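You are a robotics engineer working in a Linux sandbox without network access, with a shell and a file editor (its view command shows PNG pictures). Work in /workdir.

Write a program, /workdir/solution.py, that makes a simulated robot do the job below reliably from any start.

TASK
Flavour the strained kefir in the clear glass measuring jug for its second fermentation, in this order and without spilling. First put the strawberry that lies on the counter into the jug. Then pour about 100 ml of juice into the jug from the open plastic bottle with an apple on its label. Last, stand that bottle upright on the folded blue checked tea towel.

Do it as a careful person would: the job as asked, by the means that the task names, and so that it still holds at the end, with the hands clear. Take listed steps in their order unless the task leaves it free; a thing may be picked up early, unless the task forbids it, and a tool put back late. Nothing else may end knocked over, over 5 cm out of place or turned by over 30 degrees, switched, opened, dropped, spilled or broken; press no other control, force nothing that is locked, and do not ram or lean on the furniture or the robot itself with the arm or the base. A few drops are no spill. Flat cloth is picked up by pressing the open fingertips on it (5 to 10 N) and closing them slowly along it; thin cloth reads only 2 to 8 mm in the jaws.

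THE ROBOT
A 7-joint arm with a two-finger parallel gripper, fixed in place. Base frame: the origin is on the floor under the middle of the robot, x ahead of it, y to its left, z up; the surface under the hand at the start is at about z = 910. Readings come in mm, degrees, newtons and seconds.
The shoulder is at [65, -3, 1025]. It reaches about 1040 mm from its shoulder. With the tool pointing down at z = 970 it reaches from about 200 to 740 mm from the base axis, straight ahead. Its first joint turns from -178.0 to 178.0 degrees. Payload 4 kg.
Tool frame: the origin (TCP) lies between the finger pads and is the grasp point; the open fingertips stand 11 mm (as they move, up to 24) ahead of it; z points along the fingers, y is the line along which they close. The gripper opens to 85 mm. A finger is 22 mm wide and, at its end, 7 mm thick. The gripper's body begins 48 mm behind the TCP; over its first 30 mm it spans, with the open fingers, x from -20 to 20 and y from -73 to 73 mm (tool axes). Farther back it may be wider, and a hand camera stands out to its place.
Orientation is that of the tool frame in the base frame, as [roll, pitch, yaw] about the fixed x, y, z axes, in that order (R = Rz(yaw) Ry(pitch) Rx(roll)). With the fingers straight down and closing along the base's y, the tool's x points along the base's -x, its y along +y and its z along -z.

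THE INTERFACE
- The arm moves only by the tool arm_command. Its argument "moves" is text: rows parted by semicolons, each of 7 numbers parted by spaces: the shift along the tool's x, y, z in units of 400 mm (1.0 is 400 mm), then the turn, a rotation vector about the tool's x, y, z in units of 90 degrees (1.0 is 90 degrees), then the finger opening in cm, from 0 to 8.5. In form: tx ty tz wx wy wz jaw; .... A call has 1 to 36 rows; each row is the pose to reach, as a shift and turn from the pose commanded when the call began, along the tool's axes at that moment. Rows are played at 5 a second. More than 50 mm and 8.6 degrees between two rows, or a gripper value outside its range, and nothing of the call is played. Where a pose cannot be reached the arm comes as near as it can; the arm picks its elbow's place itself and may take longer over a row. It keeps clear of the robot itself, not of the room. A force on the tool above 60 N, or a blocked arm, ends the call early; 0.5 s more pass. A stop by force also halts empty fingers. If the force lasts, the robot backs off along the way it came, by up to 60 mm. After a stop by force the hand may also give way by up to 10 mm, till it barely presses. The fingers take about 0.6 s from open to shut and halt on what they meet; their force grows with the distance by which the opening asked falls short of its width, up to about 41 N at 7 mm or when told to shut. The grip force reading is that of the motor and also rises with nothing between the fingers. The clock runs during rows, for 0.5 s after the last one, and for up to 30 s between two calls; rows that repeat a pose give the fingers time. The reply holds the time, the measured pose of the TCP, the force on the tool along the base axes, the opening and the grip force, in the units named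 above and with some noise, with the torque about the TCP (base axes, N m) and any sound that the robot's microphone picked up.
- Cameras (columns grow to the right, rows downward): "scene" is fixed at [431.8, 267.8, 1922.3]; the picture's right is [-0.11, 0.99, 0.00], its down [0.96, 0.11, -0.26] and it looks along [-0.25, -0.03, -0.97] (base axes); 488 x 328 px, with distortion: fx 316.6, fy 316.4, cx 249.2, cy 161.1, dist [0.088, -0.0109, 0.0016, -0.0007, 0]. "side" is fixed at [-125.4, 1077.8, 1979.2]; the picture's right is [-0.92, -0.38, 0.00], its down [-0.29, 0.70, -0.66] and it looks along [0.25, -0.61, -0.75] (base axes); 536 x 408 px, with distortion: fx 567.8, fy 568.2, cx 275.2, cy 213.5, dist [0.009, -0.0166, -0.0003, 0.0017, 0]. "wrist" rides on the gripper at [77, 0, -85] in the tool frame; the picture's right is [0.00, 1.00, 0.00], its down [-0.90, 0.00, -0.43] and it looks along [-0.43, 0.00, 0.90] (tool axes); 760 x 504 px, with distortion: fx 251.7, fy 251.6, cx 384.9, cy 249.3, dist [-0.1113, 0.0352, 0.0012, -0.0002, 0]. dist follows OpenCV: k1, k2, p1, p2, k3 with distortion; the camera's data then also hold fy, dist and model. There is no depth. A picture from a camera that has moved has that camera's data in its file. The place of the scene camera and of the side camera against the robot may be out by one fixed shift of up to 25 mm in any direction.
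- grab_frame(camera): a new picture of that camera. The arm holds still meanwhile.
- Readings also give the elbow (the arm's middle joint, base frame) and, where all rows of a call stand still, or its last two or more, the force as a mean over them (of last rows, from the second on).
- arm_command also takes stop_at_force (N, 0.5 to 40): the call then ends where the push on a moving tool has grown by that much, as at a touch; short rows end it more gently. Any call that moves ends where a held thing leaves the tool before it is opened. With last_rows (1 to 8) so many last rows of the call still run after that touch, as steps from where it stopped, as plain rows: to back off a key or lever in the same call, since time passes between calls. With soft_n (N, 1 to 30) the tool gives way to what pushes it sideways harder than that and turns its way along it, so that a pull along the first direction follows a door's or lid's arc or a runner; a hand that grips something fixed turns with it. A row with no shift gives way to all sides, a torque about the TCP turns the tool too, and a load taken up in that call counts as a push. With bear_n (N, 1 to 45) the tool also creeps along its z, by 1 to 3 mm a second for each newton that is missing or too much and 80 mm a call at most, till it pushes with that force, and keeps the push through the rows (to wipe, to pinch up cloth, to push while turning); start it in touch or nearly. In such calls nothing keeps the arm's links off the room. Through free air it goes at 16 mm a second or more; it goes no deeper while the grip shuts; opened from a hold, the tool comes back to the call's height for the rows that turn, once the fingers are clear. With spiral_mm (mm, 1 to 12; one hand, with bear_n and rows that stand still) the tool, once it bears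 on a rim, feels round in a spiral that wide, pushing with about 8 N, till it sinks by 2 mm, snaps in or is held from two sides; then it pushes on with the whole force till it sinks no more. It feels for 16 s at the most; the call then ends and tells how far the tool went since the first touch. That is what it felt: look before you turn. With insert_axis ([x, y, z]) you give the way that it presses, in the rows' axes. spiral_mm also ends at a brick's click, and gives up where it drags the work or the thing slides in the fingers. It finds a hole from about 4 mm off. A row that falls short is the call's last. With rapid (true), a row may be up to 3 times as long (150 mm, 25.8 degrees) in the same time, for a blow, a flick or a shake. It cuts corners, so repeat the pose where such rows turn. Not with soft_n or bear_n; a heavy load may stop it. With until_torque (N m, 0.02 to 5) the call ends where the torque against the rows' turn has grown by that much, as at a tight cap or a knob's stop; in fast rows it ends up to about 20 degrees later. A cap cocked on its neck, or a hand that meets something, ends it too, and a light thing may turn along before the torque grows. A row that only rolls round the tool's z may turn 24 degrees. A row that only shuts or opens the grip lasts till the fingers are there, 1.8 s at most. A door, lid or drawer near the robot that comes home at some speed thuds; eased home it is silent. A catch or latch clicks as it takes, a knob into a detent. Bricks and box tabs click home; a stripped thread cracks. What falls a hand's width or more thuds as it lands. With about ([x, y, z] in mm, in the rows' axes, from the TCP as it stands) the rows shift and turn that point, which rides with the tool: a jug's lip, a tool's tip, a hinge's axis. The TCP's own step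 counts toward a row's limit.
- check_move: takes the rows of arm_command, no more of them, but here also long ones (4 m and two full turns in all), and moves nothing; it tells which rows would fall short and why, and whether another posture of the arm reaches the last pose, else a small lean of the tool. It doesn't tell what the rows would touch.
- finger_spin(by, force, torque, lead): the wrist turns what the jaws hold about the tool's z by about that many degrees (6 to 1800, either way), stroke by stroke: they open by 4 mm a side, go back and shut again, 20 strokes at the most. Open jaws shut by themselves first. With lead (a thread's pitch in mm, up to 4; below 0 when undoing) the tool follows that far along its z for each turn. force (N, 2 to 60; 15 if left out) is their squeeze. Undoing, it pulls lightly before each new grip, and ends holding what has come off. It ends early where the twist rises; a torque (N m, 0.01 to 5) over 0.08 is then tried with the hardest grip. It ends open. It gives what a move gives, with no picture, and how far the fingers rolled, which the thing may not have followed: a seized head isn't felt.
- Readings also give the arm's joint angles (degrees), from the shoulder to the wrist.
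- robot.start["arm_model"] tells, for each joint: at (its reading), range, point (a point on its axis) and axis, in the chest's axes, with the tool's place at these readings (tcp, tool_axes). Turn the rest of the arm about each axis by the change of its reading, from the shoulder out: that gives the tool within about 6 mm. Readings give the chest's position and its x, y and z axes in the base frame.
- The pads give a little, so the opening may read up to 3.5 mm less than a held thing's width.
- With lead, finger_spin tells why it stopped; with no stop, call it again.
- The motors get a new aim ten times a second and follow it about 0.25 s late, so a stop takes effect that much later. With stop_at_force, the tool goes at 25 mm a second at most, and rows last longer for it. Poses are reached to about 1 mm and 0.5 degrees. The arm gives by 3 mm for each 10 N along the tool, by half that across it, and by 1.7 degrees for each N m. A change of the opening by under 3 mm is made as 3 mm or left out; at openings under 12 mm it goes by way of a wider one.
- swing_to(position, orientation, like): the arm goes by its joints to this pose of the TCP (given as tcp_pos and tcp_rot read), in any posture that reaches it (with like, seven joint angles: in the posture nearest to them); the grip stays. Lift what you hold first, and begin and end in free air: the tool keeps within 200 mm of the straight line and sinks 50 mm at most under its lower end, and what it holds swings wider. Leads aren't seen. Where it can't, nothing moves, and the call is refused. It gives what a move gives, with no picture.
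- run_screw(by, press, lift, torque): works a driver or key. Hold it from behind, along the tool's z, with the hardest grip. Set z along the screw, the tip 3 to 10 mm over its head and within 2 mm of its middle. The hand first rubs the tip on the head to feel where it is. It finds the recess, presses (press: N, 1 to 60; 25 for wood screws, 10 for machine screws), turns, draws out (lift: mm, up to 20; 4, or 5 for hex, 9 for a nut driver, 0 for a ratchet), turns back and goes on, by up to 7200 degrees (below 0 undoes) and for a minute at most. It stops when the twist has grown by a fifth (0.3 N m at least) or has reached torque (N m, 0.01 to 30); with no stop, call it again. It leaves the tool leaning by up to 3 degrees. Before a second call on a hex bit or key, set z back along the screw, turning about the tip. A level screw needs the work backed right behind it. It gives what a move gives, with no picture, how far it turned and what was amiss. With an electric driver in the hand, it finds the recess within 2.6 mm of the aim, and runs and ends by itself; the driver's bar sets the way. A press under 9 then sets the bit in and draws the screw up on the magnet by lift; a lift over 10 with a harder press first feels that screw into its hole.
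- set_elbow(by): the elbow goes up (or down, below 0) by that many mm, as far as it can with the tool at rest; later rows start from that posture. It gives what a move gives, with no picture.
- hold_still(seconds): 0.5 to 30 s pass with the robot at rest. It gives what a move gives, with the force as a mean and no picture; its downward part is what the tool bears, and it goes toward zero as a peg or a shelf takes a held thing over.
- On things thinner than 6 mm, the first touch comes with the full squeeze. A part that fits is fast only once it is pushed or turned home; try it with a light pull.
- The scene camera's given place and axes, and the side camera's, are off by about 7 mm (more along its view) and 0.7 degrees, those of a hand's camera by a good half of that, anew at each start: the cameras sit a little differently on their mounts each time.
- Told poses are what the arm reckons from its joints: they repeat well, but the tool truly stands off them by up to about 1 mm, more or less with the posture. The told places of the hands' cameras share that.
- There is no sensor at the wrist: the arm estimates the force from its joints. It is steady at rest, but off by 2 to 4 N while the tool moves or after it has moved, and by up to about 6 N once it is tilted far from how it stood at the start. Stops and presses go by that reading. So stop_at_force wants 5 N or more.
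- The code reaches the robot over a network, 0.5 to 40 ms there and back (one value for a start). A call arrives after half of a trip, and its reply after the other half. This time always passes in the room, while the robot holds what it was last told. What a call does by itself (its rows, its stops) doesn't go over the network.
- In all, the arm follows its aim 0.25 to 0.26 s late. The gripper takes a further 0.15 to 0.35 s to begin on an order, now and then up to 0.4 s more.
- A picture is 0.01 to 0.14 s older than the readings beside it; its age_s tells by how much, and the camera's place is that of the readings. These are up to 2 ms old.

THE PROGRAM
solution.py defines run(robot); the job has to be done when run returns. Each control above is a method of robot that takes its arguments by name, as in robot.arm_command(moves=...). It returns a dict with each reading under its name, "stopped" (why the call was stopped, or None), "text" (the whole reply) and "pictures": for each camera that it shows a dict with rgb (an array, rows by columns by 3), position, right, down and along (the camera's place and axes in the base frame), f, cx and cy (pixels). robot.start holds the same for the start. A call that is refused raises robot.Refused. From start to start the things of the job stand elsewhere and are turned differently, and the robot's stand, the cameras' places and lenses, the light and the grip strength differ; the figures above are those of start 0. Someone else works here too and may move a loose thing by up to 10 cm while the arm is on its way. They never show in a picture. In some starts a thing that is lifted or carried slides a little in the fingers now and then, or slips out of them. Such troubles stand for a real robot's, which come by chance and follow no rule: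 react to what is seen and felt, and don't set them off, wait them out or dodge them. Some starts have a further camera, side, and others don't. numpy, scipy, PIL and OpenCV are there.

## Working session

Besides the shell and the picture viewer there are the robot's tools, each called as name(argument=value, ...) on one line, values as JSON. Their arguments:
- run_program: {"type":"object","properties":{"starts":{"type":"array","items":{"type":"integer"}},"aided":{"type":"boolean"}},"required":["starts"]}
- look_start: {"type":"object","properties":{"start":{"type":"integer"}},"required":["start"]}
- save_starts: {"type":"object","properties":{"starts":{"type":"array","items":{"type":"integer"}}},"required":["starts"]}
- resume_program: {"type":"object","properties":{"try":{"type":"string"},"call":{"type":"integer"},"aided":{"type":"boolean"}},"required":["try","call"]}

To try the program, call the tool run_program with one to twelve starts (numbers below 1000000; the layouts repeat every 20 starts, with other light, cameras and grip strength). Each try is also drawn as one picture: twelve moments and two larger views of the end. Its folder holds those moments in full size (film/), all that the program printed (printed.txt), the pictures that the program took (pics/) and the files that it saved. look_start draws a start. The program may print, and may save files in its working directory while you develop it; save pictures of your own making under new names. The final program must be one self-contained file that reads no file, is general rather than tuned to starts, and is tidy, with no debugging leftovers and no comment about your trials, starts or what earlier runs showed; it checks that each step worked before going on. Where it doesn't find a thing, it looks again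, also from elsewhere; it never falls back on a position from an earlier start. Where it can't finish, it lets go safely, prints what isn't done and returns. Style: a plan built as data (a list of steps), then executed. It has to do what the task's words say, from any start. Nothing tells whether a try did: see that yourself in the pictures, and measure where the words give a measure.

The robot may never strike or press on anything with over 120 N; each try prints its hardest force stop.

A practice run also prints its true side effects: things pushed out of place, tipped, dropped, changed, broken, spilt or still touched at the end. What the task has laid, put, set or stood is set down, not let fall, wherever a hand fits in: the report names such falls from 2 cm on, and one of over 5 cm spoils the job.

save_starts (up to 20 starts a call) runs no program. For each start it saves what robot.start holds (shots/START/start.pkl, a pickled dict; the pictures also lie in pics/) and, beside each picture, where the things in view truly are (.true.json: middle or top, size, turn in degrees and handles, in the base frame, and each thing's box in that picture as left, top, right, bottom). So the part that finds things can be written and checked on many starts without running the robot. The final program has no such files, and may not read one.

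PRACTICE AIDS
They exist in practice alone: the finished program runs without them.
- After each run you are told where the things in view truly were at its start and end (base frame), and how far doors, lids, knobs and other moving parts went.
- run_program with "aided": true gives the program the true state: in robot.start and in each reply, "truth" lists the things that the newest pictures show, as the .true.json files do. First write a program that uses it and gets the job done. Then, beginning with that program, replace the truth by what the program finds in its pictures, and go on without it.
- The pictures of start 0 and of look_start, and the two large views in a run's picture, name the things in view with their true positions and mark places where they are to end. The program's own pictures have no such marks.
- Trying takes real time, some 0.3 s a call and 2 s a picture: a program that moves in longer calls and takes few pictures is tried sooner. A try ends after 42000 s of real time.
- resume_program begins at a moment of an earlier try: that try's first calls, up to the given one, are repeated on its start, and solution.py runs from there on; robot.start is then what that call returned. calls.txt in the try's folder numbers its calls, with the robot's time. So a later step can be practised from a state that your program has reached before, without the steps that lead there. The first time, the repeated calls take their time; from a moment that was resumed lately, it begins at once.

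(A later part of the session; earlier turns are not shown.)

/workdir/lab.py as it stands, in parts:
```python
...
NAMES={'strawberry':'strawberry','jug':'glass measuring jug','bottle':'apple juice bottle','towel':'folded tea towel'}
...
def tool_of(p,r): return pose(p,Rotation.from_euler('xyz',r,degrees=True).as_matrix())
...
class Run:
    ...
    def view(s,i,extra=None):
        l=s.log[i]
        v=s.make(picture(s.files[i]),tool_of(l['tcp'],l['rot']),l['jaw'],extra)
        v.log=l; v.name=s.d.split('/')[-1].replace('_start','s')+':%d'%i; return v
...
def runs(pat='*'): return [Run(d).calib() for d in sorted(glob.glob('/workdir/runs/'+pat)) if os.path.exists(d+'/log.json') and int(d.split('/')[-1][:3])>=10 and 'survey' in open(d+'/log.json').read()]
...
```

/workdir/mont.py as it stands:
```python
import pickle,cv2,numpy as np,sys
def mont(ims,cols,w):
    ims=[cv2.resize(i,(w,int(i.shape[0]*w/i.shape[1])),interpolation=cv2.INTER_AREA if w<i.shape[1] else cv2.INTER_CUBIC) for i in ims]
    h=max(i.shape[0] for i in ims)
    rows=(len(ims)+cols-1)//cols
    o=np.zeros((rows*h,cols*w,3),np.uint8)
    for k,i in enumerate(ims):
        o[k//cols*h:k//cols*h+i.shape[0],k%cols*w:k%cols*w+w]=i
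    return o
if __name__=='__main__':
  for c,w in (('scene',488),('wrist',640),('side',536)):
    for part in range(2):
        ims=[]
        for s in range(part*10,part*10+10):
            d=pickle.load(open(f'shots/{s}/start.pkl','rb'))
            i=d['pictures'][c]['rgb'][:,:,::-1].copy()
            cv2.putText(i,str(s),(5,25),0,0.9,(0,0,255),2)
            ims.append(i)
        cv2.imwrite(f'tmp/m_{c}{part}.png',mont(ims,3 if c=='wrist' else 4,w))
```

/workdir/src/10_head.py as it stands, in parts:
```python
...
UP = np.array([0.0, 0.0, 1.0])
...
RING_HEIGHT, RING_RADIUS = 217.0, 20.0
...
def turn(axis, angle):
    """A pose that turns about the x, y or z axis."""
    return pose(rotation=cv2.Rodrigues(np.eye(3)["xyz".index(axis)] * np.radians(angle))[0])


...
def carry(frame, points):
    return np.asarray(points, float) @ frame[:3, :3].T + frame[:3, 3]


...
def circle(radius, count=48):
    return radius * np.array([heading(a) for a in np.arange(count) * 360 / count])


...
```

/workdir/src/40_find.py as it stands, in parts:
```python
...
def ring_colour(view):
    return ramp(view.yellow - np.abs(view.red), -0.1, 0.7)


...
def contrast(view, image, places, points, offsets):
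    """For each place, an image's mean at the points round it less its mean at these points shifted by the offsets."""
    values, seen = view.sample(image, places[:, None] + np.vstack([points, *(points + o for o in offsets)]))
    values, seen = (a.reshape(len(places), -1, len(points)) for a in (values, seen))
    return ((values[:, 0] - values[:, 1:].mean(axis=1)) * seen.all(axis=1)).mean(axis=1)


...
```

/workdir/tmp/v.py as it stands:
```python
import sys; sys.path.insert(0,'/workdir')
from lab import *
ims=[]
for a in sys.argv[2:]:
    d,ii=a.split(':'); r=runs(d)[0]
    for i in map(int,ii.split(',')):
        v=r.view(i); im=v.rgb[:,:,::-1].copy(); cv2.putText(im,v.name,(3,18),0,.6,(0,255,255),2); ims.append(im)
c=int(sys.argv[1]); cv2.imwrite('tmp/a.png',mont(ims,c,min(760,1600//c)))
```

```bash
cd /workdir && grep -vE "hold_|  g t|^ *$" runs/031_start102/printed.txt | cut -c1-200 | sed -n 20,150p
```

```text
15 PIC 4 locate pick_berry _run_code
   SEE jug NONE
   SEE strawberry [379.5, 0.5, 910.0] 105
16 swing travel/travel/approach t 34.0 [342.2, 0.1, 1060.7] F [-0.8, 0.5, -1.8] w 55.9 0.0 q [-2, -13, -1, 116, 0, 63, -37]
17 swing travel/travel/approach t 36.6 [380.1, 0.5, 1037.2] F [0.8, -0.1, -1.8] w 56.2 0.0 q [-4, 3, -4, 105, 0, 72, -75]
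18 arm_c approach/pick_berry/_run_code t 37.3 [379.9, 0.5, 1037.3] F [0.81, -0.13, -1.74] w 56.2 0.0 q [-4, 3, -4, 105, 0, 72, -75]
19 PIC 5 approach pick_berry _run_code
   SEE strawberry [378.9, 1.7, 910.0] 106
20 arm_c approach/pick_berry/_run_code t 39.0 [378.7, 1.9, 986.7] F [0.7, 0.2, -0.5] w 56.2 0.2 q [-4, 6, -4, 112, 0, 62, -76]
21 PIC 6 approach pick_berry _run_code
   SEE strawberry [378.4, 2.4, 910.0] 106
22 arm_c approach/pick_berry/_run_code t 40.7 [378.1, 2.6, 937.2] F [1.3, 1.8, 0.1] w 55.9 0.0 q [0, 10, 0, 118, 0, 52, -75]
23 arm_c set_jaw/pick_berry/_run_code t 41.9 [378.3, 2.6, 937.1] F [1.11, 1.42, -0.55] w 42.2 0.1 q [0, 10, 0, 118, 0, 52, -75]
24 arm_c set_jaw/pick_berry/_run_code t 43.0 [378.3, 2.6, 937.3] F [0.99, 1.4, -0.18] w 31.5 6.5 q [0, 10, 0, 118, 0, 52, -75]
25 arm_c leave/pick_berry/_run_code t 45.1 [378.6, 2.3, 1037.3] F [1.9, -0.5, -2.5] w 31.5 6.0 q [0, 2, 0, 106, 0, 72, -75]
26 swing travel/travel/approach t 47.4 [490.1, -24.2, 1082.6] F [1.1, 0.2, -2.9] w 31.5 6.4 q [-3, 16, 1, 80, 0, 83, -54]
27 swing travel/travel/approach t 49.2 [579.8, -60.5, 1105.2] F [1.4, 0.2, -1.9] w 31.5 6.1 q [-7, 30, -1, 55, 0, 95, -34]
28 arm_c approach/put_berry/_run_code t 49.9 [579.9, -60.5, 1106.3] F [0.6, 0.7, -3.0] w 31.5 5.9 q [-7, 30, -1, 55, 0, 95, -34]
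29 PIC 7 approach put_berry _run_code
   SEE jug [601.7, -77.1, 910.0] 0.0
30 arm_c approach/put_berry/_run_code t 51.6 [590.1, -67.2, 1050.5] F [1.5, 0.1, -0.5] w 31.5 5.4 q [-8, 32, -1, 62, 0, 86, -33]
31 PIC 8 approach put_berry _run_code
   SEE jug [602.0, -77.6, 910.0] 0.0
32 arm_c approach/put_berry/_run_code t 53.8 [601.7, -77.6, 978.7] F [0.5, 0.6, -1.8] w 31.5 5.9 q [-9, 35, -1, 69, 0, 76, -32]
33 arm_c set_jaw/put_berry/_run_code t 54.9 [601.7, -77.4, 978.5] F [1.71, 0.05, -0.33] w 35.0 0.0 q [-9, 35, -1, 69, 0, 76, -32]
34 arm_c leave/put_berry/_run_code t 57.2 [583.3, -61.4, 1106.2] F [-0.4, 0.0, -0.7] w 35.0 0.2 q [-7, 31, 0, 54, 0, 95, -33]
35 PIC 9 put_berry _run_code _run_module_as_main
   SEE strawberry [604.0, -71.0, 910.0] 130
36 arm_c set_jaw/take_bottle/_run_code t 59.0 [583.2, -61.5, 1106.0] F [-0.22, -0.02, -0.56] w 85.1 0.2 q [-7, 31, 0, 54, 0, 95, -33]
37 swing travel/travel/locate t 62.3 [460.4, -311.5, 1184.7] F [-1.8, -0.7, -0.7] w 85.1 0.0 q [-14, 3, 3, 97, 47, 56, -72]
38 PIC 10 locate take_bottle _run_code
   SEE bottle [512.0, -448.0, 910.0] 43
39 swing travel/travel/approach t 64.6 [417.9, -301.5, 1277.4] F [-0.9, -0.9, -0.3] w 85.1 0.0 q [-14, -9, 3, 98, 47, 56, -72]
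40 swing travel/travel/approach t 67.5 [515.1, -273.2, 1194.6] F [-2.0, 0.4, -0.6] w 85.1 0.1 q [-22, -5, 6, 111, 16, 15, -30]
41 swing travel/travel/approach t 70.3 [458.0, -388.9, 1213.2] F [0.0, 0.7, -0.9] w 85.1 0.1 q [-45, -1, -4, 125, -16, -26, 13]
42 arm_c approach/take_bottle/_run_code t 71.1 [457.9, -388.9, 1213.0] F [-0.08, 0.62, -0.95] w 85.1 0.1 q [-45, -1, -4, 125, -16, -26, 13]
43 PIC 11 approach take_bottle _run_code
   SEE bottle [512.1, -447.7, 910.0] 43
44 arm_c approach/take_bottle/_run_code t 73.5 [490.7, -424.5, 1153.2] F [-1.8, 1.1, 0.6] w 85.1 0.0 q [-41, 12, 1, 125, -9, -37, 6]
45 PIC 12 approach take_bottle _run_code
   SEE bottle [511.5, -447.5, 910.0] 43
46 arm_c approach/take_bottle/_run_code t 74.8 [490.5, -424.1, 1133.2] F [0.0, 0.1, -0.8] w 85.1 0.1 q [-41, 14, 1, 127, -8, -42, 5]
47 PIC 13 approach take_bottle _run_code
   SEE bottle [511.9, -447.9, 910.0] 43
48 arm_c approach/take_bottle/_run_code t 77.0 [500.4, -435.5, 1065.5] F [-2.0, -0.2, -0.4] w 85.1 0.0 q [-41, 26, 1, 129, -6, -55, 2]
49 PIC 14 approach take_bottle _run_code
   SEE bottle [511.2, -447.8, 910.0] 43
50 arm_c approach/take_bottle/_run_code t 79.1 [510.5, -446.7, 998.1] F [-1.0, 0.3, 1.8] w 85.1 0.1 q [-42, 38, 0, 129, -6, -67, 1]
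51 arm_c set_jaw/take_bottle/_run_code t 81.2 [510.6, -446.2, 998.8] F [-1.13, 2.65, 2.42] w 67.6 21.6 q [-42, 38, 0, 129, -5, -67, 1]
52 PIC 15 take_bottle _run_code _run_module_as_main
   HOLD [-86.9, 0.3, 16.8] level 110.2 494
53 arm_c take_bottle/_run_code/_run_module_as_main t 82.9 [510.3, -447.0, 1010.1] F [-2.4, -0.4, -5.2] w 67.6 20.8 q [-42, 35, 0, 129, -6, -64, 2]
54 arm_c take_bottle/_run_code/_run_module_as_main t 86.3 [509.8, -446.9, 1123.2] F [-3.2, 1.9, -5.5] w 67.3 21.8 q [-41, 19, 1, 123, -7, -42, 4]
55 PIC 16 take_bottle _run_code _run_module_as_main
   HOLD [-86.9, 0.3, 16.8] level None None
56 arm_c carry_to/peek/pour t 94.3 [613.0, 45.7, 1120.6] F [-1.5, 0.1, -4.7] w 68.4 22.8 q [18, 18, -19, 113, -86, -64, 6]
57 PIC 17 peek pour _run_code
   HOLD [-86.9, 0.3, 16.8] level None None
   SEE jug NONE
58 arm_c carry_to/peek/pour t 100.4 [605.1, 136.5, 1120.4] F [-1.2, 0.9, -3.5] w 67.6 21.9 q [29, 27, -22, 100, -94, -81, 9]
59 PIC 18 peek pour _run_code
   HOLD [-86.9, 0.3, 16.8] level None None
   SEE jug [574.5, 41.8, 910.0] 0.0
Trying to pour the juice: the jug has been moved.
61 arm_c carry_to/peek/pour t 107.7 [558.5, 164.0, 1120.0] F [-1.9, 2.3, -3.9] w 67.6 22.6 q [29, 16, -25, 117, -88, -68, 5]
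62 PIC 19 peek pour _run_code
   HOLD [-86.9, 0.3, 16.8] level None None
   SEE jug [559.8, 42.8, 910.0] 0.0
63 arm_c pour/_run_code/_run_module_as_main t 110.9 [624.9, 184.4, 1053.2] F [-2.2, -0.7, -2.2] w 68.0 22.3 q [30, 39, -21, 118, -62, -87, -41]
67 arm_c meter/pour t 114.8 [626.1, 185.9, 1048.2] F [-0.5, 0.9, -3.8] w 68.0 22.1 q [30, 41, -21, 118, -61, -88, -46]
71 arm_c meter/pour t 118.7 [626.5, 187.6, 1037.8] F [-1.3, 1.7, -4.4] w 68.0 22.9 q [30, 43, -21, 119, -60, -89, -51]
75 arm_c meter/pour t 122.5 [626.6, 186.8, 1039.9] F [-1.7, 1.3, -4.6] w 68.0 22.5 q [30, 43, -22, 119, -60, -90, -52]
79 arm_c meter/pour t 126.3 [627.2, 187.7, 1041.4] F [-1.7, 1.7, -4.9] w 68.0 22.3 q [30, 43, -22, 119, -60, -90, -53]
83 arm_c meter/pour t 130.1 [627.2, 188.5, 1042.8] F [-2.0, 3.0, -3.5] w 68.0 22.7 q [30, 43, -22, 118, -59, -91, -54]
87 arm_c meter/pour t 134.0 [627.2, 188.4, 1043.7] F [-1.4, 0.5, -4.1] w 68.0 22.5 q [29, 43, -22, 119, -59, -91, -56]
94 arm_c meter/pour t 140.9 [627.2, 188.5, 1045.8] F [-3.6, 1.9, -6.3] w 68.0 22.2 q [29, 43, -22, 119, -59, -91, -57]
   GAUGE 101.0 first 557 tilt 82.2 Stance(azimuth=-25.350724743127415, side=-1)
103 arm_c pour/_run_code/_run_module_as_main t 151.8 [622.2, 177.6, 1059.7] F [-2.8, 0.7, -4.8] w 67.6 21.9 q [32, 36, -19, 117, -67, -81, -15]
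104 arm_c pour/_run_code/_run_module_as_main t 154.8 [622.2, 178.3, 1124.1] F [-1.1, 1.3, -3.8] w 67.6 21.4 q [35, 29, -17, 106, -81, -78, 47]
106 PIC 20 pour _run_code _run_module_as_main
   HOLD [-82.7, 0.3, 16.0] level None None
107 arm_c carry_to/peek/stand_bottle t 163.1 [373.9, 309.2, 1117.6] F [1.0, 1.1, -5.1] w 68.0 22.4 q [58, 15, -33, 121, -99, -84, 0]
108 PIC 21 peek stand_bottle _run_code
   HOLD [-82.7, 0.3, 16.0] level None None
   SEE towel [436.5, 198.4, 910.0] 63
109 arm_c carry_to/set_down/stand_bottle t 167.4 [435.1, 198.7, 1119.3] F [-2.4, 0.9, -2.7] w 67.6 22.1 q [54, 24, -25, 118, -101, -98, 36]
110 PIC 22 set_down stand_bottle _run_code
   HOLD [-92.6, 0.3, 17.8] level 92.5 413
111 arm_c set_down/stand_bottle/_run_code t 169.5 [436.1, 194.7, 1080.0] F [7.1, -2.4, 43.5] w 73.0 23.7 q [54, 31, -25, 122, -100, -100, 24]
112 PIC 23 set_down stand_bottle _run_code
   HOLD [-87.4, 0.3, 16.9] level None None
113 arm_c set_down/stand_bottle/_run_code t 171.0 [435.8, 198.3, 1055.4] F [-2.7, -0.4, -5.0] w 67.6 21.0 q [55, 33, -24, 122, -100, -98, 23] stopped in row 5: the force on the tool changed by as much
Trying to stand the bottle on the towel: the bottle did not touch down at the expected height.
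115 arm_c leave/recover/_run_code t 173.8 [435.2, 199.5, 1141.3] F [-3.9, -1.8, -5.9] w 67.6 21.1 q [53, 22, -26, 117, -101, -99, 40]
116 arm_c carry_to/peek/stand_bottle t 178.0 [369.1, 317.2, 1120.6] F [-1.7, 1.9, -5.2] w 67.6 20.7 q [58, 15, -34, 120, -99, -84, 1]
117 PIC 24 peek stand_bottle _run_code
   HOLD [-87.4, 0.3, 16.9] level None None
   SEE towel [432.2, 197.0, 910.0] 66
118 arm_c carry_to/set_down/stand_bottle t 182.3 [430.5, 198.2, 1124.8] F [-1.3, -0.7, -3.5] w 67.6 21.2 q [53, 23, -26, 118, -102, -99, 37]
119 PIC 25 set_down stand_bottle _run_code
   HOLD [-124.9, 0.4, 23.4] level 90.8 405
120 arm_c set_down/stand_bottle/_run_code t 183.5 [431.2, 199.0, 1084.0] F [-1.7, 1.3, -3.7] w 67.6 20.8 q [54, 28, -25, 121, -101, -98, 30]
121 PIC 26 set_down stand_bottle _run_code
   HOLD [-124.9, 0.4, 23.4] level 90.5 403
122 arm_c set_down/stand_bottle/_run_code t 187.1 [430.4, 198.7, 1054.5] F [-3.4, 0.3, -2.5] w 67.6 20.7 q [56, 32, -24, 122, -101, -98, 24] stopped in row 15: the force on the tool changed by as much
123 arm_c set_jaw/set_down/stand_bottle t 188.4 [430.0, 198.4, 1054.7] F [-2.16, 0.05, 0.08] w 85.1 0.1 q [56, 33, -24, 123, -101, -98, 23]
124 arm_c leave/set_down/stand_bottle t 191.3 [402.6, 212.4, 1209.8] F [-1.4, 2.6, 0.1] w 85.1 0.0 q [57, 15, -27, 109, -104, -104, 52]
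125 arm_c set_down/stand_bottle/_run_code t 193.4 [403.3, 212.3, 1268.6] F [-0.1, 1.0, -0.8] w 85.1 0.1 q [46, 6, -24, 80, -128, -98, 89]
126 PIC 27 stand_bottle _run_code _run_module_as_main
   SEE bottle [430.8, 197.0, 927.0] -27
   SEE towel NONE
127 swing travel/travel/locate t 196.7 [506.0, 254.9, 1458.3] F [-1.9, -0.2, 1.4] w 85.1 0.0 q [40, -4, -20, 89, -96, -59, 67]
128 swing travel/travel/locate t 199.3 [448.7, 333.0, 1533.0] F [-0.5, 0.7, 0.6] w 85.1 0.0 q [39, -13, -10, 98, -64, -20, 45]
129 swing travel/travel/locate t 202.0 [376.8, 332.0, 1381.3] F [-0.8, 0.1, -0.1] w 85.1 0.1 q [32, -22, -6, 107, -32, 19, 22]
130 swing travel/travel/locate t 204.8 [308.2, 131.1, 1170.8] F [-0.2, 1.1, 0.4] w 85.1 0.1 q [26, -31, 0, 115, -1, 59, 2]
131 PIC 28 locate stand_bottle _run_code
   SEE bottle [432.3, 195.3, 927.0] -27
   SEE jug [548.7, 42.4, 910.0] 0.0
   SEE towel [435.3, 192.6, 910.0] 63
Done: the strawberry and about 101 ml of juice are in the jug, and the bottle stands on the towel.
CPU 19.445492144
```

View /workdir/runs/031_start102/film.png

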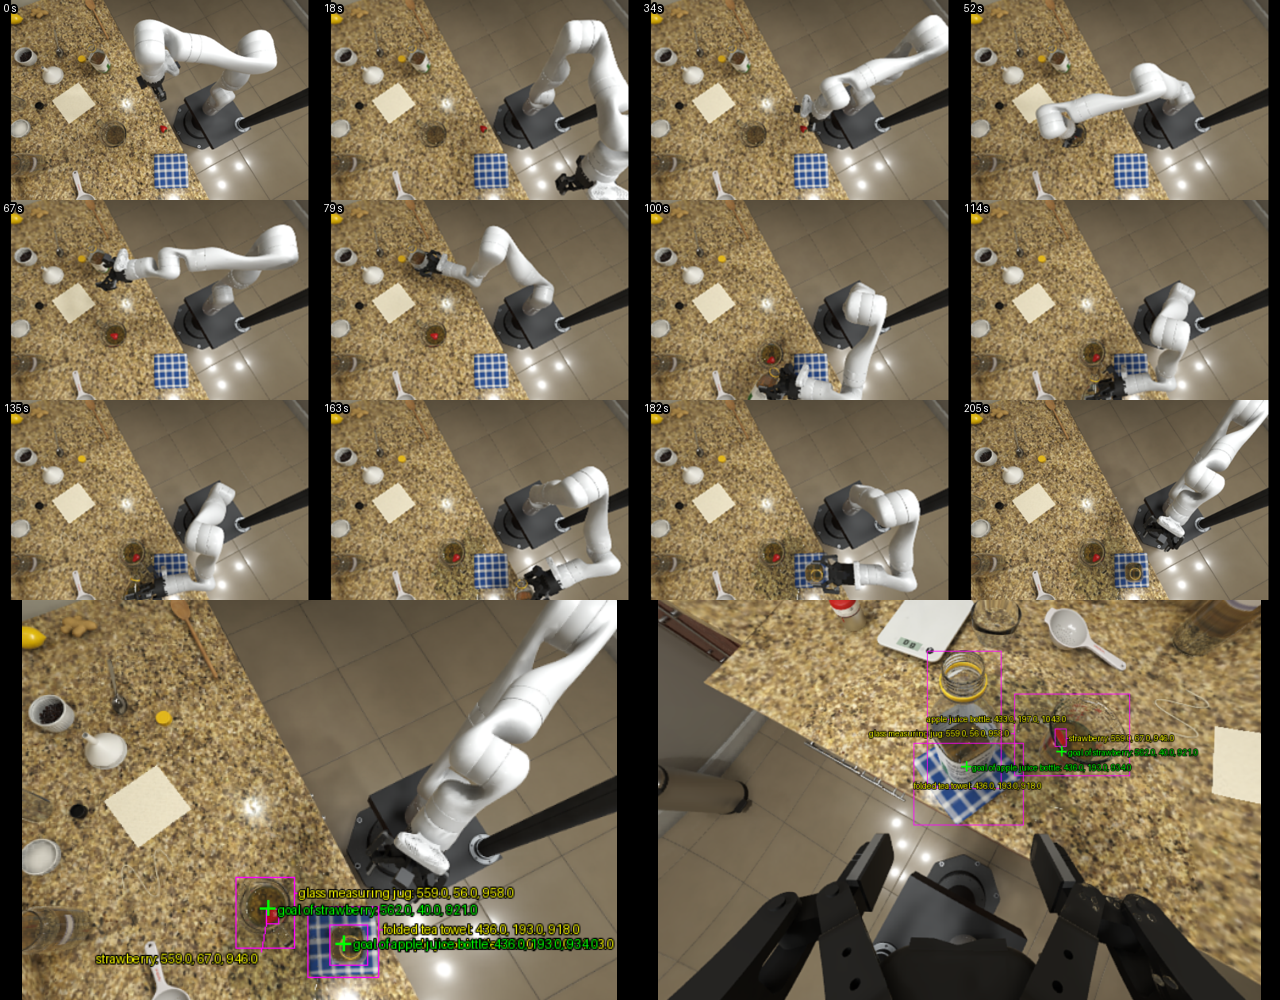

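```bash
cd /workdir && python3 tmp/v.py 3 031_start102:15,16,17,19,20,22,23,25,26
```

```text
(no output)
```

View /workdir/tmp/a.png

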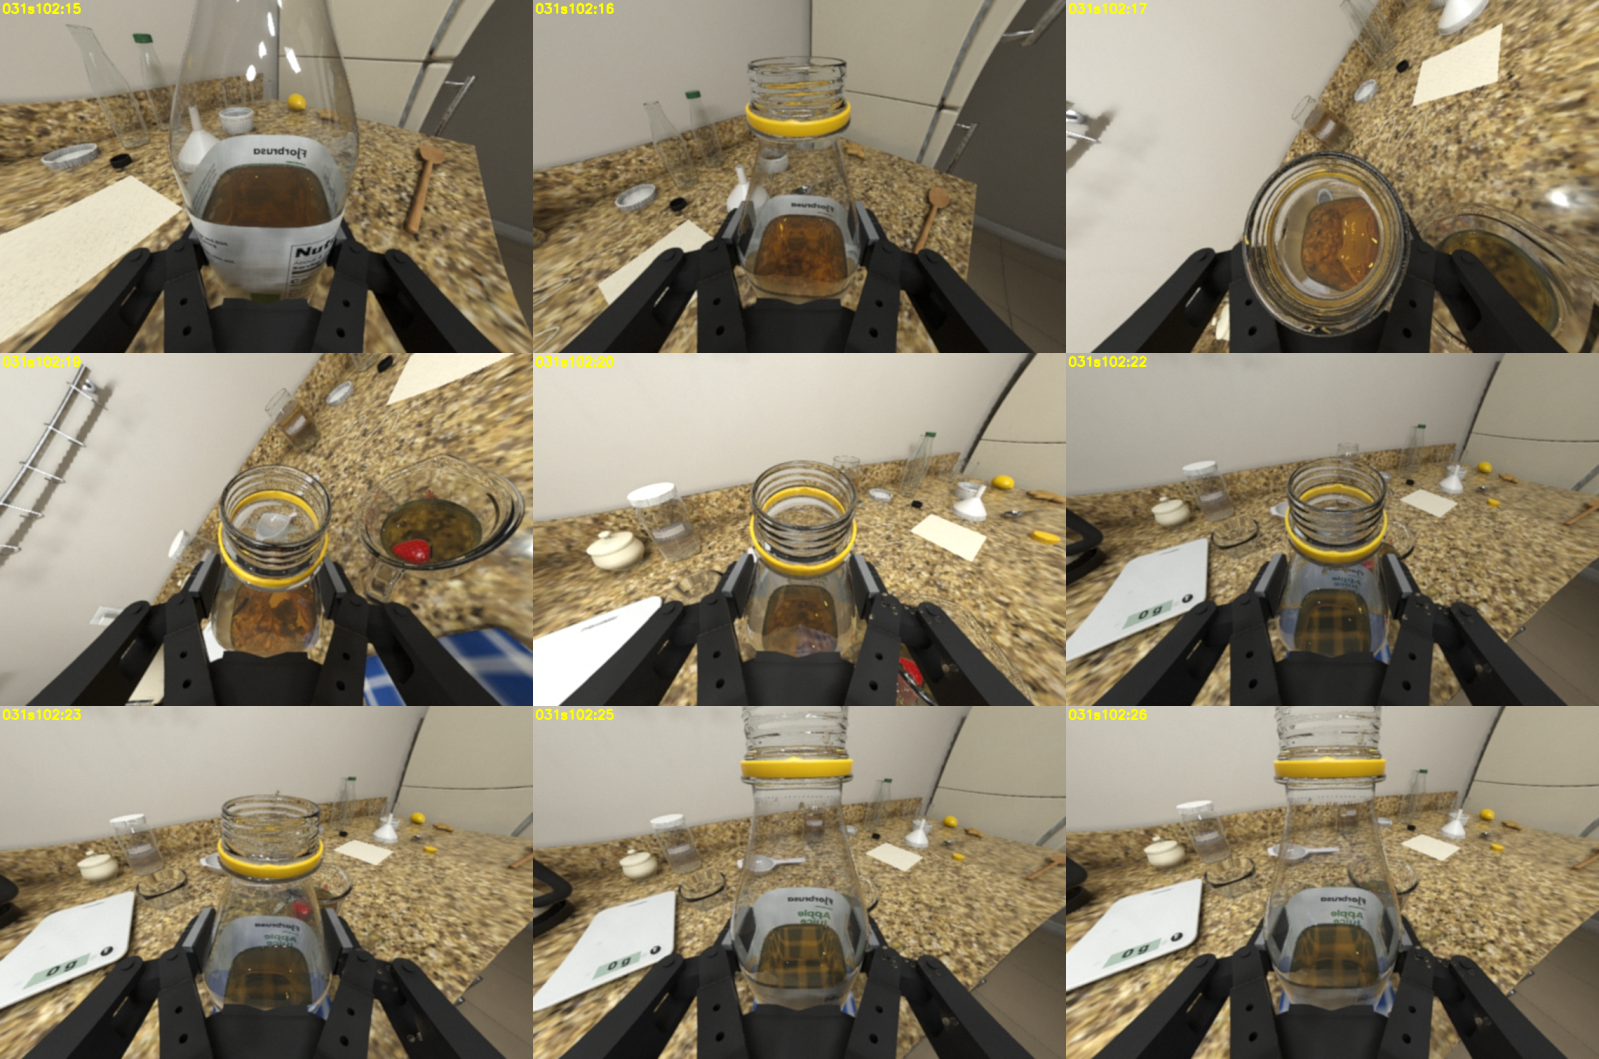

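```bash
cd /workdir; cat tmp/h3.py
```

```text
import sys; sys.path.insert(0,'/workdir')
from lab import *
data=pickle.load(open('tmp/hold.pkl','rb')); R={}
for d in data:
    r=R.setdefault(d['run'],Run(d['run']).calib()); v=r.view(d['i'])
    h=Hold(v.tool,d['B']); h.follow(v,v.tool); s=(np.linalg.inv(d['B'])@v.tool@h.pose)[2,3]
    if abs(s-d['err'][2])>2.5 or not h.level or abs(h.level-d['level'])>4: print('%-10s slide %5.1f err %5.1f lev %3.0f'%(d['name'],d['err'][2],s-d['err'][2],d['level'] or 0),h.level and round(h.level-d['level'],1))
```

```bash
cd /workdir && for d in runs/02[3-9]* runs/03*; do echo -n "${d#runs/}: "; awk '/ PIC /{w=$4} /HOLD/{x=$2; gsub(/[\[,]/,"",x); e=""; if($9=="err"){e=$12; gsub(/[\]]/,"",e)}; printf "%s:%s(%s) ", substr(w,1,2), x, e}' $d/printed.txt; echo; done | cut -c1-230
```

```text
023_start10: 
023_start11: ta:-74.6() ta:-85.7() pe:-85.7() po:-94.0() pe:-94.0() se:-98.9() se:-99.2() 
023_start12: ta:-87.0() ta:-87.0() pe:-87.0() po:-97.5() pe:-97.5() se:-102.7() se:-102.5() 
023_start3: ta:-87.6() ta:-90.6() pe:-90.6() po:-104.1() pe:-104.1() se:-107.6() se:-108.5() 
023_start4: ta:-73.1() ta:-73.3() pe:-73.3() po:-73.3() pe:-73.3() se:-74.0() se:-74.0() 
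023_start5: ta:-82.3() ta:-85.7() pe:-85.7() po:-82.3() pe:-82.3() se:-82.3() se:-83.5() 
023_start6: ta:-86.7() ta:-86.0() pe:-86.0() po:-85.7() pe:-85.7() se:-86.0() se:-86.5() 
023_start7: ta:-81.8() ta:-81.3() pe:-81.3() po:-82.8() pe:-82.8() se:-82.8() se:-82.8() 
024_start3: 
025_start3: 
026_start10: ta:-87.5() ta:-92.2() pe:-92.2() po:-92.9() pe:-92.9() se:-97.6() se:-98.6() 
026_start12: ta:-86.9() ta:-86.9() pe:-86.9() po:-86.4() pe:-86.4() se:-86.9() se:-86.7() 
026_start13: 
026_start14: ta:-86.5() ta:-86.0() pe:-86.0() po:-86.2() pe:-86.2() se:-85.5() se:-85.7() 
026_start15: ta:-74.7() ta:-76.7() pe:-76.7() po:-74.0() pe:-74.0() se:-74.7() se:-74.7() 
026_start17: ta:-87.2() ta:-86.9() pe:-86.9() po:-100.5() pe:-100.5() se:-108.4() se:-108.4() 
026_start18: ta:-86.3() ta:-86.8() pe:-86.8() po:-87.3() pe:-87.3() se:-87.8() se:-87.8() 
026_start19: ta:-86.6() ta:-86.6() pe:-86.6() po:-86.6() pe:-86.6() se:-85.9() se:-86.1() 
026_start28: 
026_start29: ta:-73.9() ta:-73.9() pe:-73.9() po:-73.6() pe:-73.6() se:-74.5() se:-73.9() 
027_start13: ta:-87.0() ta:-89.5() pe:-89.5() po:-97.4() pe:-97.4() po:-101.5() pe:-101.5() se:-101.3() se:-101.3() 
027_start20: ta:-87.7() ta:-88.4() pe:-88.4() po:-87.4() pe:-87.4() se:-87.4() se:-88.2() 
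027_start21: ta:-74.8() ta:-116.4() se:-116.4() se:-116.4() ta:-86.8() ta:-86.3() pe:-86.3() po:-88.8() pe:-88.8() se:-88.8() se:-89.3() 
027_start28: ta:-86.5() ta:-86.5() pe:-86.5() po:-95.8() pe:-95.8() se:-95.3() se:-95.6() 
027_start36: 
027_start47: ta:-83.4() ta:-99.4() pe:-99.4() po:-106.5() se:-112.7() se:-112.9() ta:-86.6() ta:-85.4() pe:-85.4() se:-86.6() se:-86.6() 
027_start58: ta:-86.8() ta:-86.6() pe:-86.6() po:-96.4() pe:-96.4() se:-102.8() se:-104.3() 
027_start65: ta:-81.8() ta:-81.8() pe:-81.8() po:-82.3() pe:-82.3() se:-82.3() se:-83.5() 
028_start13: ta:-86.8() ta:-86.0() pe:-86.0() po:-86.3() pe:-86.3() se:-94.9() se:-97.6() 
028_start31: ta:-74.7() ta:-72.7() pe:-72.7() po:-69.3() pe:-69.3() se:-87.2() se:-86.8() 
028_start33: ta:-87.3() ta:-87.8() pe:-87.8() po:-86.1() pe:-86.1() se:-86.3() se:-86.6() 
028_start36: ta:-75.0() ta:-75.0() pe:-75.0() po:-74.8() pe:-74.8() se:-91.2() se:-87.8() 
028_start37: ta:-88.0() ta:-92.7() pe:-92.7() po:-97.3() pe:-97.3() se:-102.5() se:-105.7() 
028_start56: ta:-73.1() ta:-72.9() pe:-72.9() po:-78.3() pe:-78.3() se:-91.6() se:-91.6() 
029_start22: 
029_start24: 
029_start26: ta:-86.4() ta:-86.9() pe:-86.9() po:-85.4() pe:-85.4() se:-86.9() se:-87.6() 
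029_start27: ta:-81.7() ta:-80.8() pe:-80.8() po:-81.9() pe:-81.9() se:-81.5() se:-81.5() 
030_start22: ta:-86.2() ta:-86.5() pe:-86.5() pe:-86.5() po:-87.0() pe:-87.0() pe:-87.0() se:-85.7() se:-86.2() 
030_start35: ta:-80.3() ta:-81.0() pe:-81.0() pe:-81.0() pe:-81.0() se:-80.7() se:-81.9() ta:-87.0() ta:-86.8() pe:-86.8() po:-86.3() pe:-86.3() pe:-86.3() se:-85.6() se:-86.5() 
030_start41: ta:-80.2() ta:-82.1() pe:-82.1() pe:-82.1() po:-79.0() pe:-79.0() pe:-79.0() se:-81.1() se:-75.9() 
030_start76: ta:-70.3() ta:-76.4() pe:-76.4() pe:-76.4() po:-79.3() pe:-79.3() pe:-79.3() se:-95.1() se:-95.1() 
031_start100: ta:-87.6() ta:-87.3() pe:-87.3() po:-85.6() pe:-85.6() se:-86.4() se:-86.9() 
031_start101: ta:-80.7() ta:-80.9() pe:-80.9() po:-81.9() pe:-81.9() se:-84.5() se:-87.1() 
031_start102: ta:-86.9() ta:-86.9() pe:-86.9() pe:-86.9() pe:-86.9() po:-82.7() pe:-82.7() se:-92.6() se:-87.4() pe:-87.4() se:-124.9() se:-124.9() 
031_start103: ta:-87.5() ta:-87.7() pe:-87.7() po:-89.7() pe:-89.7() se:-95.1() se:-95.4() 
031_start104: ta:-74.4() ta:-74.6() pe:-74.6() po:-74.6() pe:-74.6() se:-75.0() se:-74.1() 
031_start105: ta:-81.8() ta:-81.4() pe:-81.4() po:-82.1() pe:-82.1() se:-82.1() se:-79.9() 
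031_start106: ta:-86.6() ta:-86.4() pe:-86.4() po:-85.9() pe:-85.9() se:-86.4() se:-87.9() 
031_start107: ta:-82.4() ta:-82.1() pe:-82.1() po:-82.4() pe:-82.4() se:-81.9() se:-81.6() 
031_start108: ta:-87.5() ta:-93.4() pe:-93.4() po:-93.1() pe:-93.1() se:-104.7() se:-108.2() 
031_start109: ta:-74.6() ta:-97.8() se:-98.5() se:-102.1() ta:-74.6() ta:-76.0() pe:-76.0() po:-74.8() pe:-74.8() se:-74.8() se:-83.8() 
```

```bash
cd /workdir
cat > tmp/h5.py <<'E'
import sys; sys.path.insert(0,'/workdir')
from lab import *
for r in runs('0[23]*'):
    if int(r.d.split('/')[-1][:3])<23: continue
    out=[]
    for i,l in enumerate(r.log):
        if l.get('held') is None or NAMES['bottle'] not in l['now']: continue
        T=tool_of(l['tcp'],l['rot']); c=carry(np.linalg.inv(T),l['truth'][NAMES['bottle']]['centre'])
        if l['who'][0]=='take_bottle' and 'take_bottle' not in r.log[i-1]['who'][:1]: H=np.array(l['held']); c0=c
        d=H[:3,:3].T@(c-c0); tl=np.degrees(np.arccos(min(1,(T@H)[2,2])))
        out.append('%s(%.0f,%.0f,%.0f)'%(l['who'][0][:2],d[0],-d[2],l['truth'][NAMES['bottle']]['tilt']-tl))
    if out: print(r.d.split('/')[-1],*out)
E
python3 tmp/h5.py
```

```text
023_start11 ta(0,-0,0) ta(0,15,-0) pe(0,14,-0) po(0,22,1) pe(0,22,-0) se(0,27,1) se(-0,27,1)
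023_start12 ta(0,-0,0) ta(-0,-0,0) pe(-1,12,-0) po(-1,11,-0) pe(-1,12,-0) se(-1,16,1) se(-2,15,-0)
023_start3 ta(0,-0,0) ta(-0,4,-0) pe(1,9,-0) po(1,17,-0) pe(0,22,-0) se(1,22,-0) se(1,21,-0)
023_start4 ta(0,-0,-0) ta(0,-0,-0) pe(1,-0,0) po(1,-0,1) pe(0,-1,-0) se(0,-1,1) se(0,-0,1)
023_start5 ta(0,-0,-0) ta(-0,0,-0) pe(-1,1,-0) po(0,0,-0) pe(0,1,-0) se(-0,1,-0) se(-0,1,-0)
023_start6 ta(0,-0,0) ta(0,0,-0) pe(-0,1,-0) po(0,-0,-0) pe(0,1,-0) se(0,0,-0) se(-0,0,-0)
023_start7 ta(0,-0,-0) ta(-0,0,-0) pe(-0,0,-0) po(-1,1,-0) pe(0,1,-0) se(-0,2,-0) se(-0,1,-0)
026_start10 ta(0,-0,0) ta(-1,5,-0) pe(-0,5,-0) po(-1,4,-0) pe(-0,5,-0) se(-1,11,1) se(-1,11,1)
026_start12 ta(0,-0,0) ta(1,0,-0) pe(0,1,-0) po(1,0,-0) pe(0,1,-0) se(0,-0,-0) se(0,0,-0)
026_start14 ta(0,-0,0) ta(-0,0,-0) pe(0,0,-0) po(1,0,-0) pe(1,0,-0) se(1,1,-0) se(0,1,-0)
026_start15 ta(0,-0,0) ta(-0,0,0) pe(0,-0,-0) po(0,-1,-0) pe(0,0,-0) se(1,0,-0) se(0,0,-0)
026_start17 ta(0,-0,0) ta(1,1,-0) pe(-0,-0,-0) po(-0,14,2) pe(-1,13,-0) se(-2,23,3) se(-1,22,3)
026_start18 ta(0,-0,0) ta(0,1,-0) pe(1,1,-0) po(-0,0,-0) pe(-0,-0,-0) se(0,-0,-0) se(0,1,-0)
026_start19 ta(0,-0,0) ta(0,0,-0) pe(-1,1,-0) po(-1,0,-0) pe(-1,-0,-0) se(-0,-0,-0) se(-1,0,-0)
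026_start29 ta(0,-0,0) ta(-1,0,0) pe(0,0,-0) po(0,0,-0) pe(0,0,-0) se(-0,-0,-0) se(0,0,-0)
027_start13 ta(0,-0,0) ta(-1,11,-0) pe(-1,11,-0) po(-1,11,-0) pe(-2,14,-0) po(-1,14,-0) pe(-1,14,-0) se(-1,15,-0) se(-1,14,-0)
027_start20 ta(0,-0,0) ta(-0,1,-0) pe(-0,0,-0) po(-0,0,-0) pe(-1,1,-0) se(-0,1,-0) se(-0,1,-0)
027_start21 ta(0,-0,0) ta(-2,47,-0) se(-2,47,-0) se(-2,46,-0) ta(0,-0,0) ta(-0,1,-0) pe(-0,3,0) po(1,3,-0) pe(0,3,-0) se(-0,2,-0) se(-0,2,-0)
027_start28 ta(0,-0,0) ta(1,1,-0) pe(-1,-0,-0) po(-1,10,1) pe(-1,9,-0) se(-2,9,1) se(-1,10,1)
027_start47 ta(0,-0,0) ta(-1,18,-0) pe(-2,24,-0) po(-1,25,1) se(-1,32,1) se(-2,31,1) ta(0,-0,0) ta(0,1,-0) pe(1,0,-0) se(0,0,-0) se(0,0,-0)
027_start58 ta(0,-0,-0) ta(-0,0,-0) pe(-1,6,-0) po(-2,10,1) pe(-2,11,-0) se(-2,17,2) se(-2,17,2)
027_start65 ta(0,-0,0) ta(-0,1,-0) pe(-0,1,-0) po(-0,0,-0) pe(-0,2,-0) se(0,0,-0) se(-1,1,-0)
028_start13 ta(0,-0,0) ta(1,1,-0) pe(1,1,0) po(0,-0,-0) pe(-1,7,0) se(-1,9,1) se(-1,11,1)
028_start31 ta(0,-0,0) ta(-1,1,1) pe(-0,5,-0) po(-1,11,2) pe(-1,16,-0) se(-0,16,1) se(0,16,1)
028_start33 ta(0,-0,0) ta(1,0,-0) pe(1,1,0) po(1,1,-0) pe(0,0,-0) se(1,0,-0) se(1,1,-0)
028_start36 ta(0,-0,0) ta(-1,-0,-0) pe(-0,-1,-0) po(1,-0,1) pe(-0,2,0) se(-1,9,4) se(-1,13,3)
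028_start37 ta(0,-0,0) ta(-0,6,-0) pe(-2,12,-0) po(-1,11,1) pe(-2,12,0) se(-2,15,1) se(-2,15,1)
028_start56 ta(0,-0,0) ta(0,-0,-0) pe(-0,6,-0) po(-0,5,-0) pe(0,5,-0) se(-0,10,-0) se(-0,10,-0)
029_start26 ta(0,-0,0) ta(-0,0,-0) pe(-1,0,-0) po(-0,1,-0) pe(-0,0,0) se(-1,1,-0) se(-1,0,-0)
029_start27 ta(0,-0,0) ta(-0,1,-0) pe(-0,0,0) po(-0,0,-0) pe(-1,1,-0) se(-1,0,-0) se(-1,0,0)
030_start22 ta(0,-0,-0) ta(1,0,-0) pe(0,1,-0) pe(0,1,-0) po(-1,1,-0) pe(0,1,0) pe(0,1,0) se(-0,0,-0) se(0,0,-0)
030_start35 ta(0,-0,-0) ta(-0,-0,-0) pe(-0,-0,-0) pe(-1,-0,-0) pe(0,-0,-0) se(-0,-1,-0) se(0,-0,-0) ta(0,-0,0) ta(1,0,-0) pe(0,-0,-0) po(1,1,-0) pe(1,-0,-0) pe(0,1,-0) se(1,1,-0) se(1,-0,-0)
030_start41 ta(0,-0,0) ta(-1,0,-0) pe(-1,0,0) pe(0,0,0) po(-0,0,-0) pe(0,-0,-0) pe(0,-0,-0) se(1,0,-0) se(1,1,-0)
030_start76 ta(0,-0,-0) ta(-0,4,1) pe(0,3,0) pe(-1,7,-0) po(-1,7,-0) pe(-0,15,0) pe(-1,19,-1) se(0,25,1) se(-1,24,1)
```

```bash
cd /workdir && cat > tmp/h6.py <<'E'
import sys; sys.path.insert(0,'/workdir')
from lab import *
def by_ring(view, tool, held):
    yellow, ring, up = ring_colour(view), circle(RING_RADIUS, 32), 5 * UP
    fits=[]
    for swing in range(-42, 43, 3):
        frame = tool @ turn("y", swing) @ held
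        slides = np.arange(-40, 130.0, 1.5)
        places = carry(frame, -slides[:, None] * UP); R=frame[:3,:3].T
        scores = contrast(view, yellow, places, (ring + RING_HEIGHT * UP)@R, [up@R, -up@R])
        fits.append((scores.max()-abs(swing)/500, swing, slides[np.argmax(scores)]))
    return max(fits)
S=[]
for r in runs(sys.argv[1]):
    if int(r.d.split('/')[-1][:3])<23: continue
    out=[]
    for i,l in enumerate(r.log):
        if l.get('held') is None: continue
        v=r.view(i); T=v.tool
        if l['who'][0]=='take_bottle' and 'take_bottle' not in r.log[i-1]['who'][:1]:
            H=np.array(l['held']); c0=carry(np.linalg.inv(T),l['truth'][NAMES['bottle']]['centre']) if l['truth'] else None
        d=H[:3,:3].T@(carry(np.linalg.inv(T),l['truth'][NAMES['bottle']]['centre'])-c0) if l['truth'] else [0,0,np.nan]
        f=by_ring(v,T,H); S.append(f[0])
        if f[0]>0.1 or -d[2]>22: print(v.name,l['who'][0],'true %.0f'%-d[2],'score %.2f swing %d slide %.0f'%f)
print(len(S),np.quantile(S,[.5,.9]))
E
time python3 tmp/h6.py '0[23]*'
```

```text
023s11:18 peek true 22 score 0.01 swing 3 slide 38
023s11:19 set_down true 27 score 0.04 swing 3 slide 76
023s11:20 set_down true 27 score 0.05 swing -15 slide 42
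023s12:15 take_bottle true -0 score 0.11 swing -30 slide 77
023s5:14 take_bottle true -0 score 0.13 swing -27 slide 66
023s5:15 take_bottle true 0 score 0.11 swing -27 slide 66
026s12:14 take_bottle true -0 score 0.11 swing -30 slide 76
026s12:15 take_bottle true 0 score 0.10 swing -30 slide 77
026s17:19 set_down true 23 score 0.23 swing -6 slide 18
026s17:20 set_down true 22 score 0.22 swing -6 slide 18
026s18:14 take_bottle true -0 score 0.14 swing 0 slide 52
026s19:14 take_bottle true -0 score 0.14 swing -42 slide 104
026s19:15 take_bottle true 0 score 0.16 swing -42 slide 106
027s13:14 take_bottle true -0 score 0.12 swing -39 slide 114
027s13:22 set_down true 14 score 0.11 swing -15 slide 60
027s21:15 take_bottle true 47 score 0.60 swing -21 slide 58
027s21:16 set_down true 47 score 0.57 swing -24 slide 58
027s21:17 set_down true 46 score 0.56 swing -24 slide 58
027s28:15 take_bottle true 1 score 0.13 swing -42 slide 120
027s47:16 peek true 24 score 0.15 swing -12 slide 23
027s47:17 pour true 25 score 0.16 swing -12 slide 23
027s47:18 set_down true 32 score 0.93 swing -6 slide 30
027s47:19 set_down true 31 score 0.95 swing -6 slide 30
027s47:28 set_down true 0 score 0.11 swing -24 slide 114
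027s58:14 take_bottle true -0 score 0.10 swing -27 slide 82
028s13:14 take_bottle true -0 score 0.15 swing -42 slide 113
028s13:15 take_bottle true 1 score 0.16 swing -39 slide 113
028s33:15 take_bottle true 0 score 0.11 swing -30 slide 118
029s26:23 take_bottle true -0 score 0.14 swing -42 slide 108
029s26:24 take_bottle true 0 score 0.15 swing -42 slide 108
029s27:25 take_bottle true -0 score 0.16 swing -30 slide 68
029s27:26 take_bottle true 1 score 0.14 swing -30 slide 70
030s22:23 take_bottle true -0 score 0.15 swing -42 slide 110
030s22:24 take_bottle true 0 score 0.15 swing -42 slide 110
030s35:41 take_bottle true -0 score 0.14 swing -39 slide 108
030s35:42 take_bottle true 0 score 0.15 swing -39 slide 107
030s41:27 take_bottle true -0 score 0.13 swing -30 slide 65
030s41:28 take_bottle true 0 score 0.15 swing -27 slide 66
030s76:32 set_down true 25 score 0.04 swing 0 slide 113
030s76:33 set_down true 24 score 0.03 swing 0 slide 108
031s100:15 take_bottle true nan score 0.15 swing -33 slide 94
031s100:16 take_bottle true nan score 0.18 swing -33 slide 94
031s102:15 take_bottle true nan score 0.23 swing -15 slide 56
031s102:16 take_bottle true nan score 0.66 swing -18 slide 66
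031s102:17 peek true nan score 0.20 swing -36 slide 96
031s102:18 peek true nan score 0.45 swing -3 slide 84
031s102:19 peek true nan score 0.40 swing -24 slide 78
031s102:20 pour true nan score 0.39 swing -12 slide 78
031s102:21 peek true nan score 0.55 swing -42 slide 113
031s102:22 set_down true nan score 0.50 swing -42 slide 112
031s102:23 set_down true nan score 0.72 swing -33 slide 95
031s102:24 peek true nan score 0.82 swing -3 slide 41
031s102:25 set_down true nan score 0.95 swing -6 slide 40
031s102:26 set_down true nan score 0.93 swing -6 slide 40
031s106:18 pour true nan score 0.11 swing -18 slide 68
031s107:15 take_bottle true nan score 0.16 swing -42 slide 106
031s107:16 take_bottle true nan score 0.11 swing -42 slide 107
031s108:21 set_down true nan score 0.13 swing -3 slide 20
341 [0.  0.1]
real	0m17.477s
user	0m33.529s
sys	0m0.841s
```

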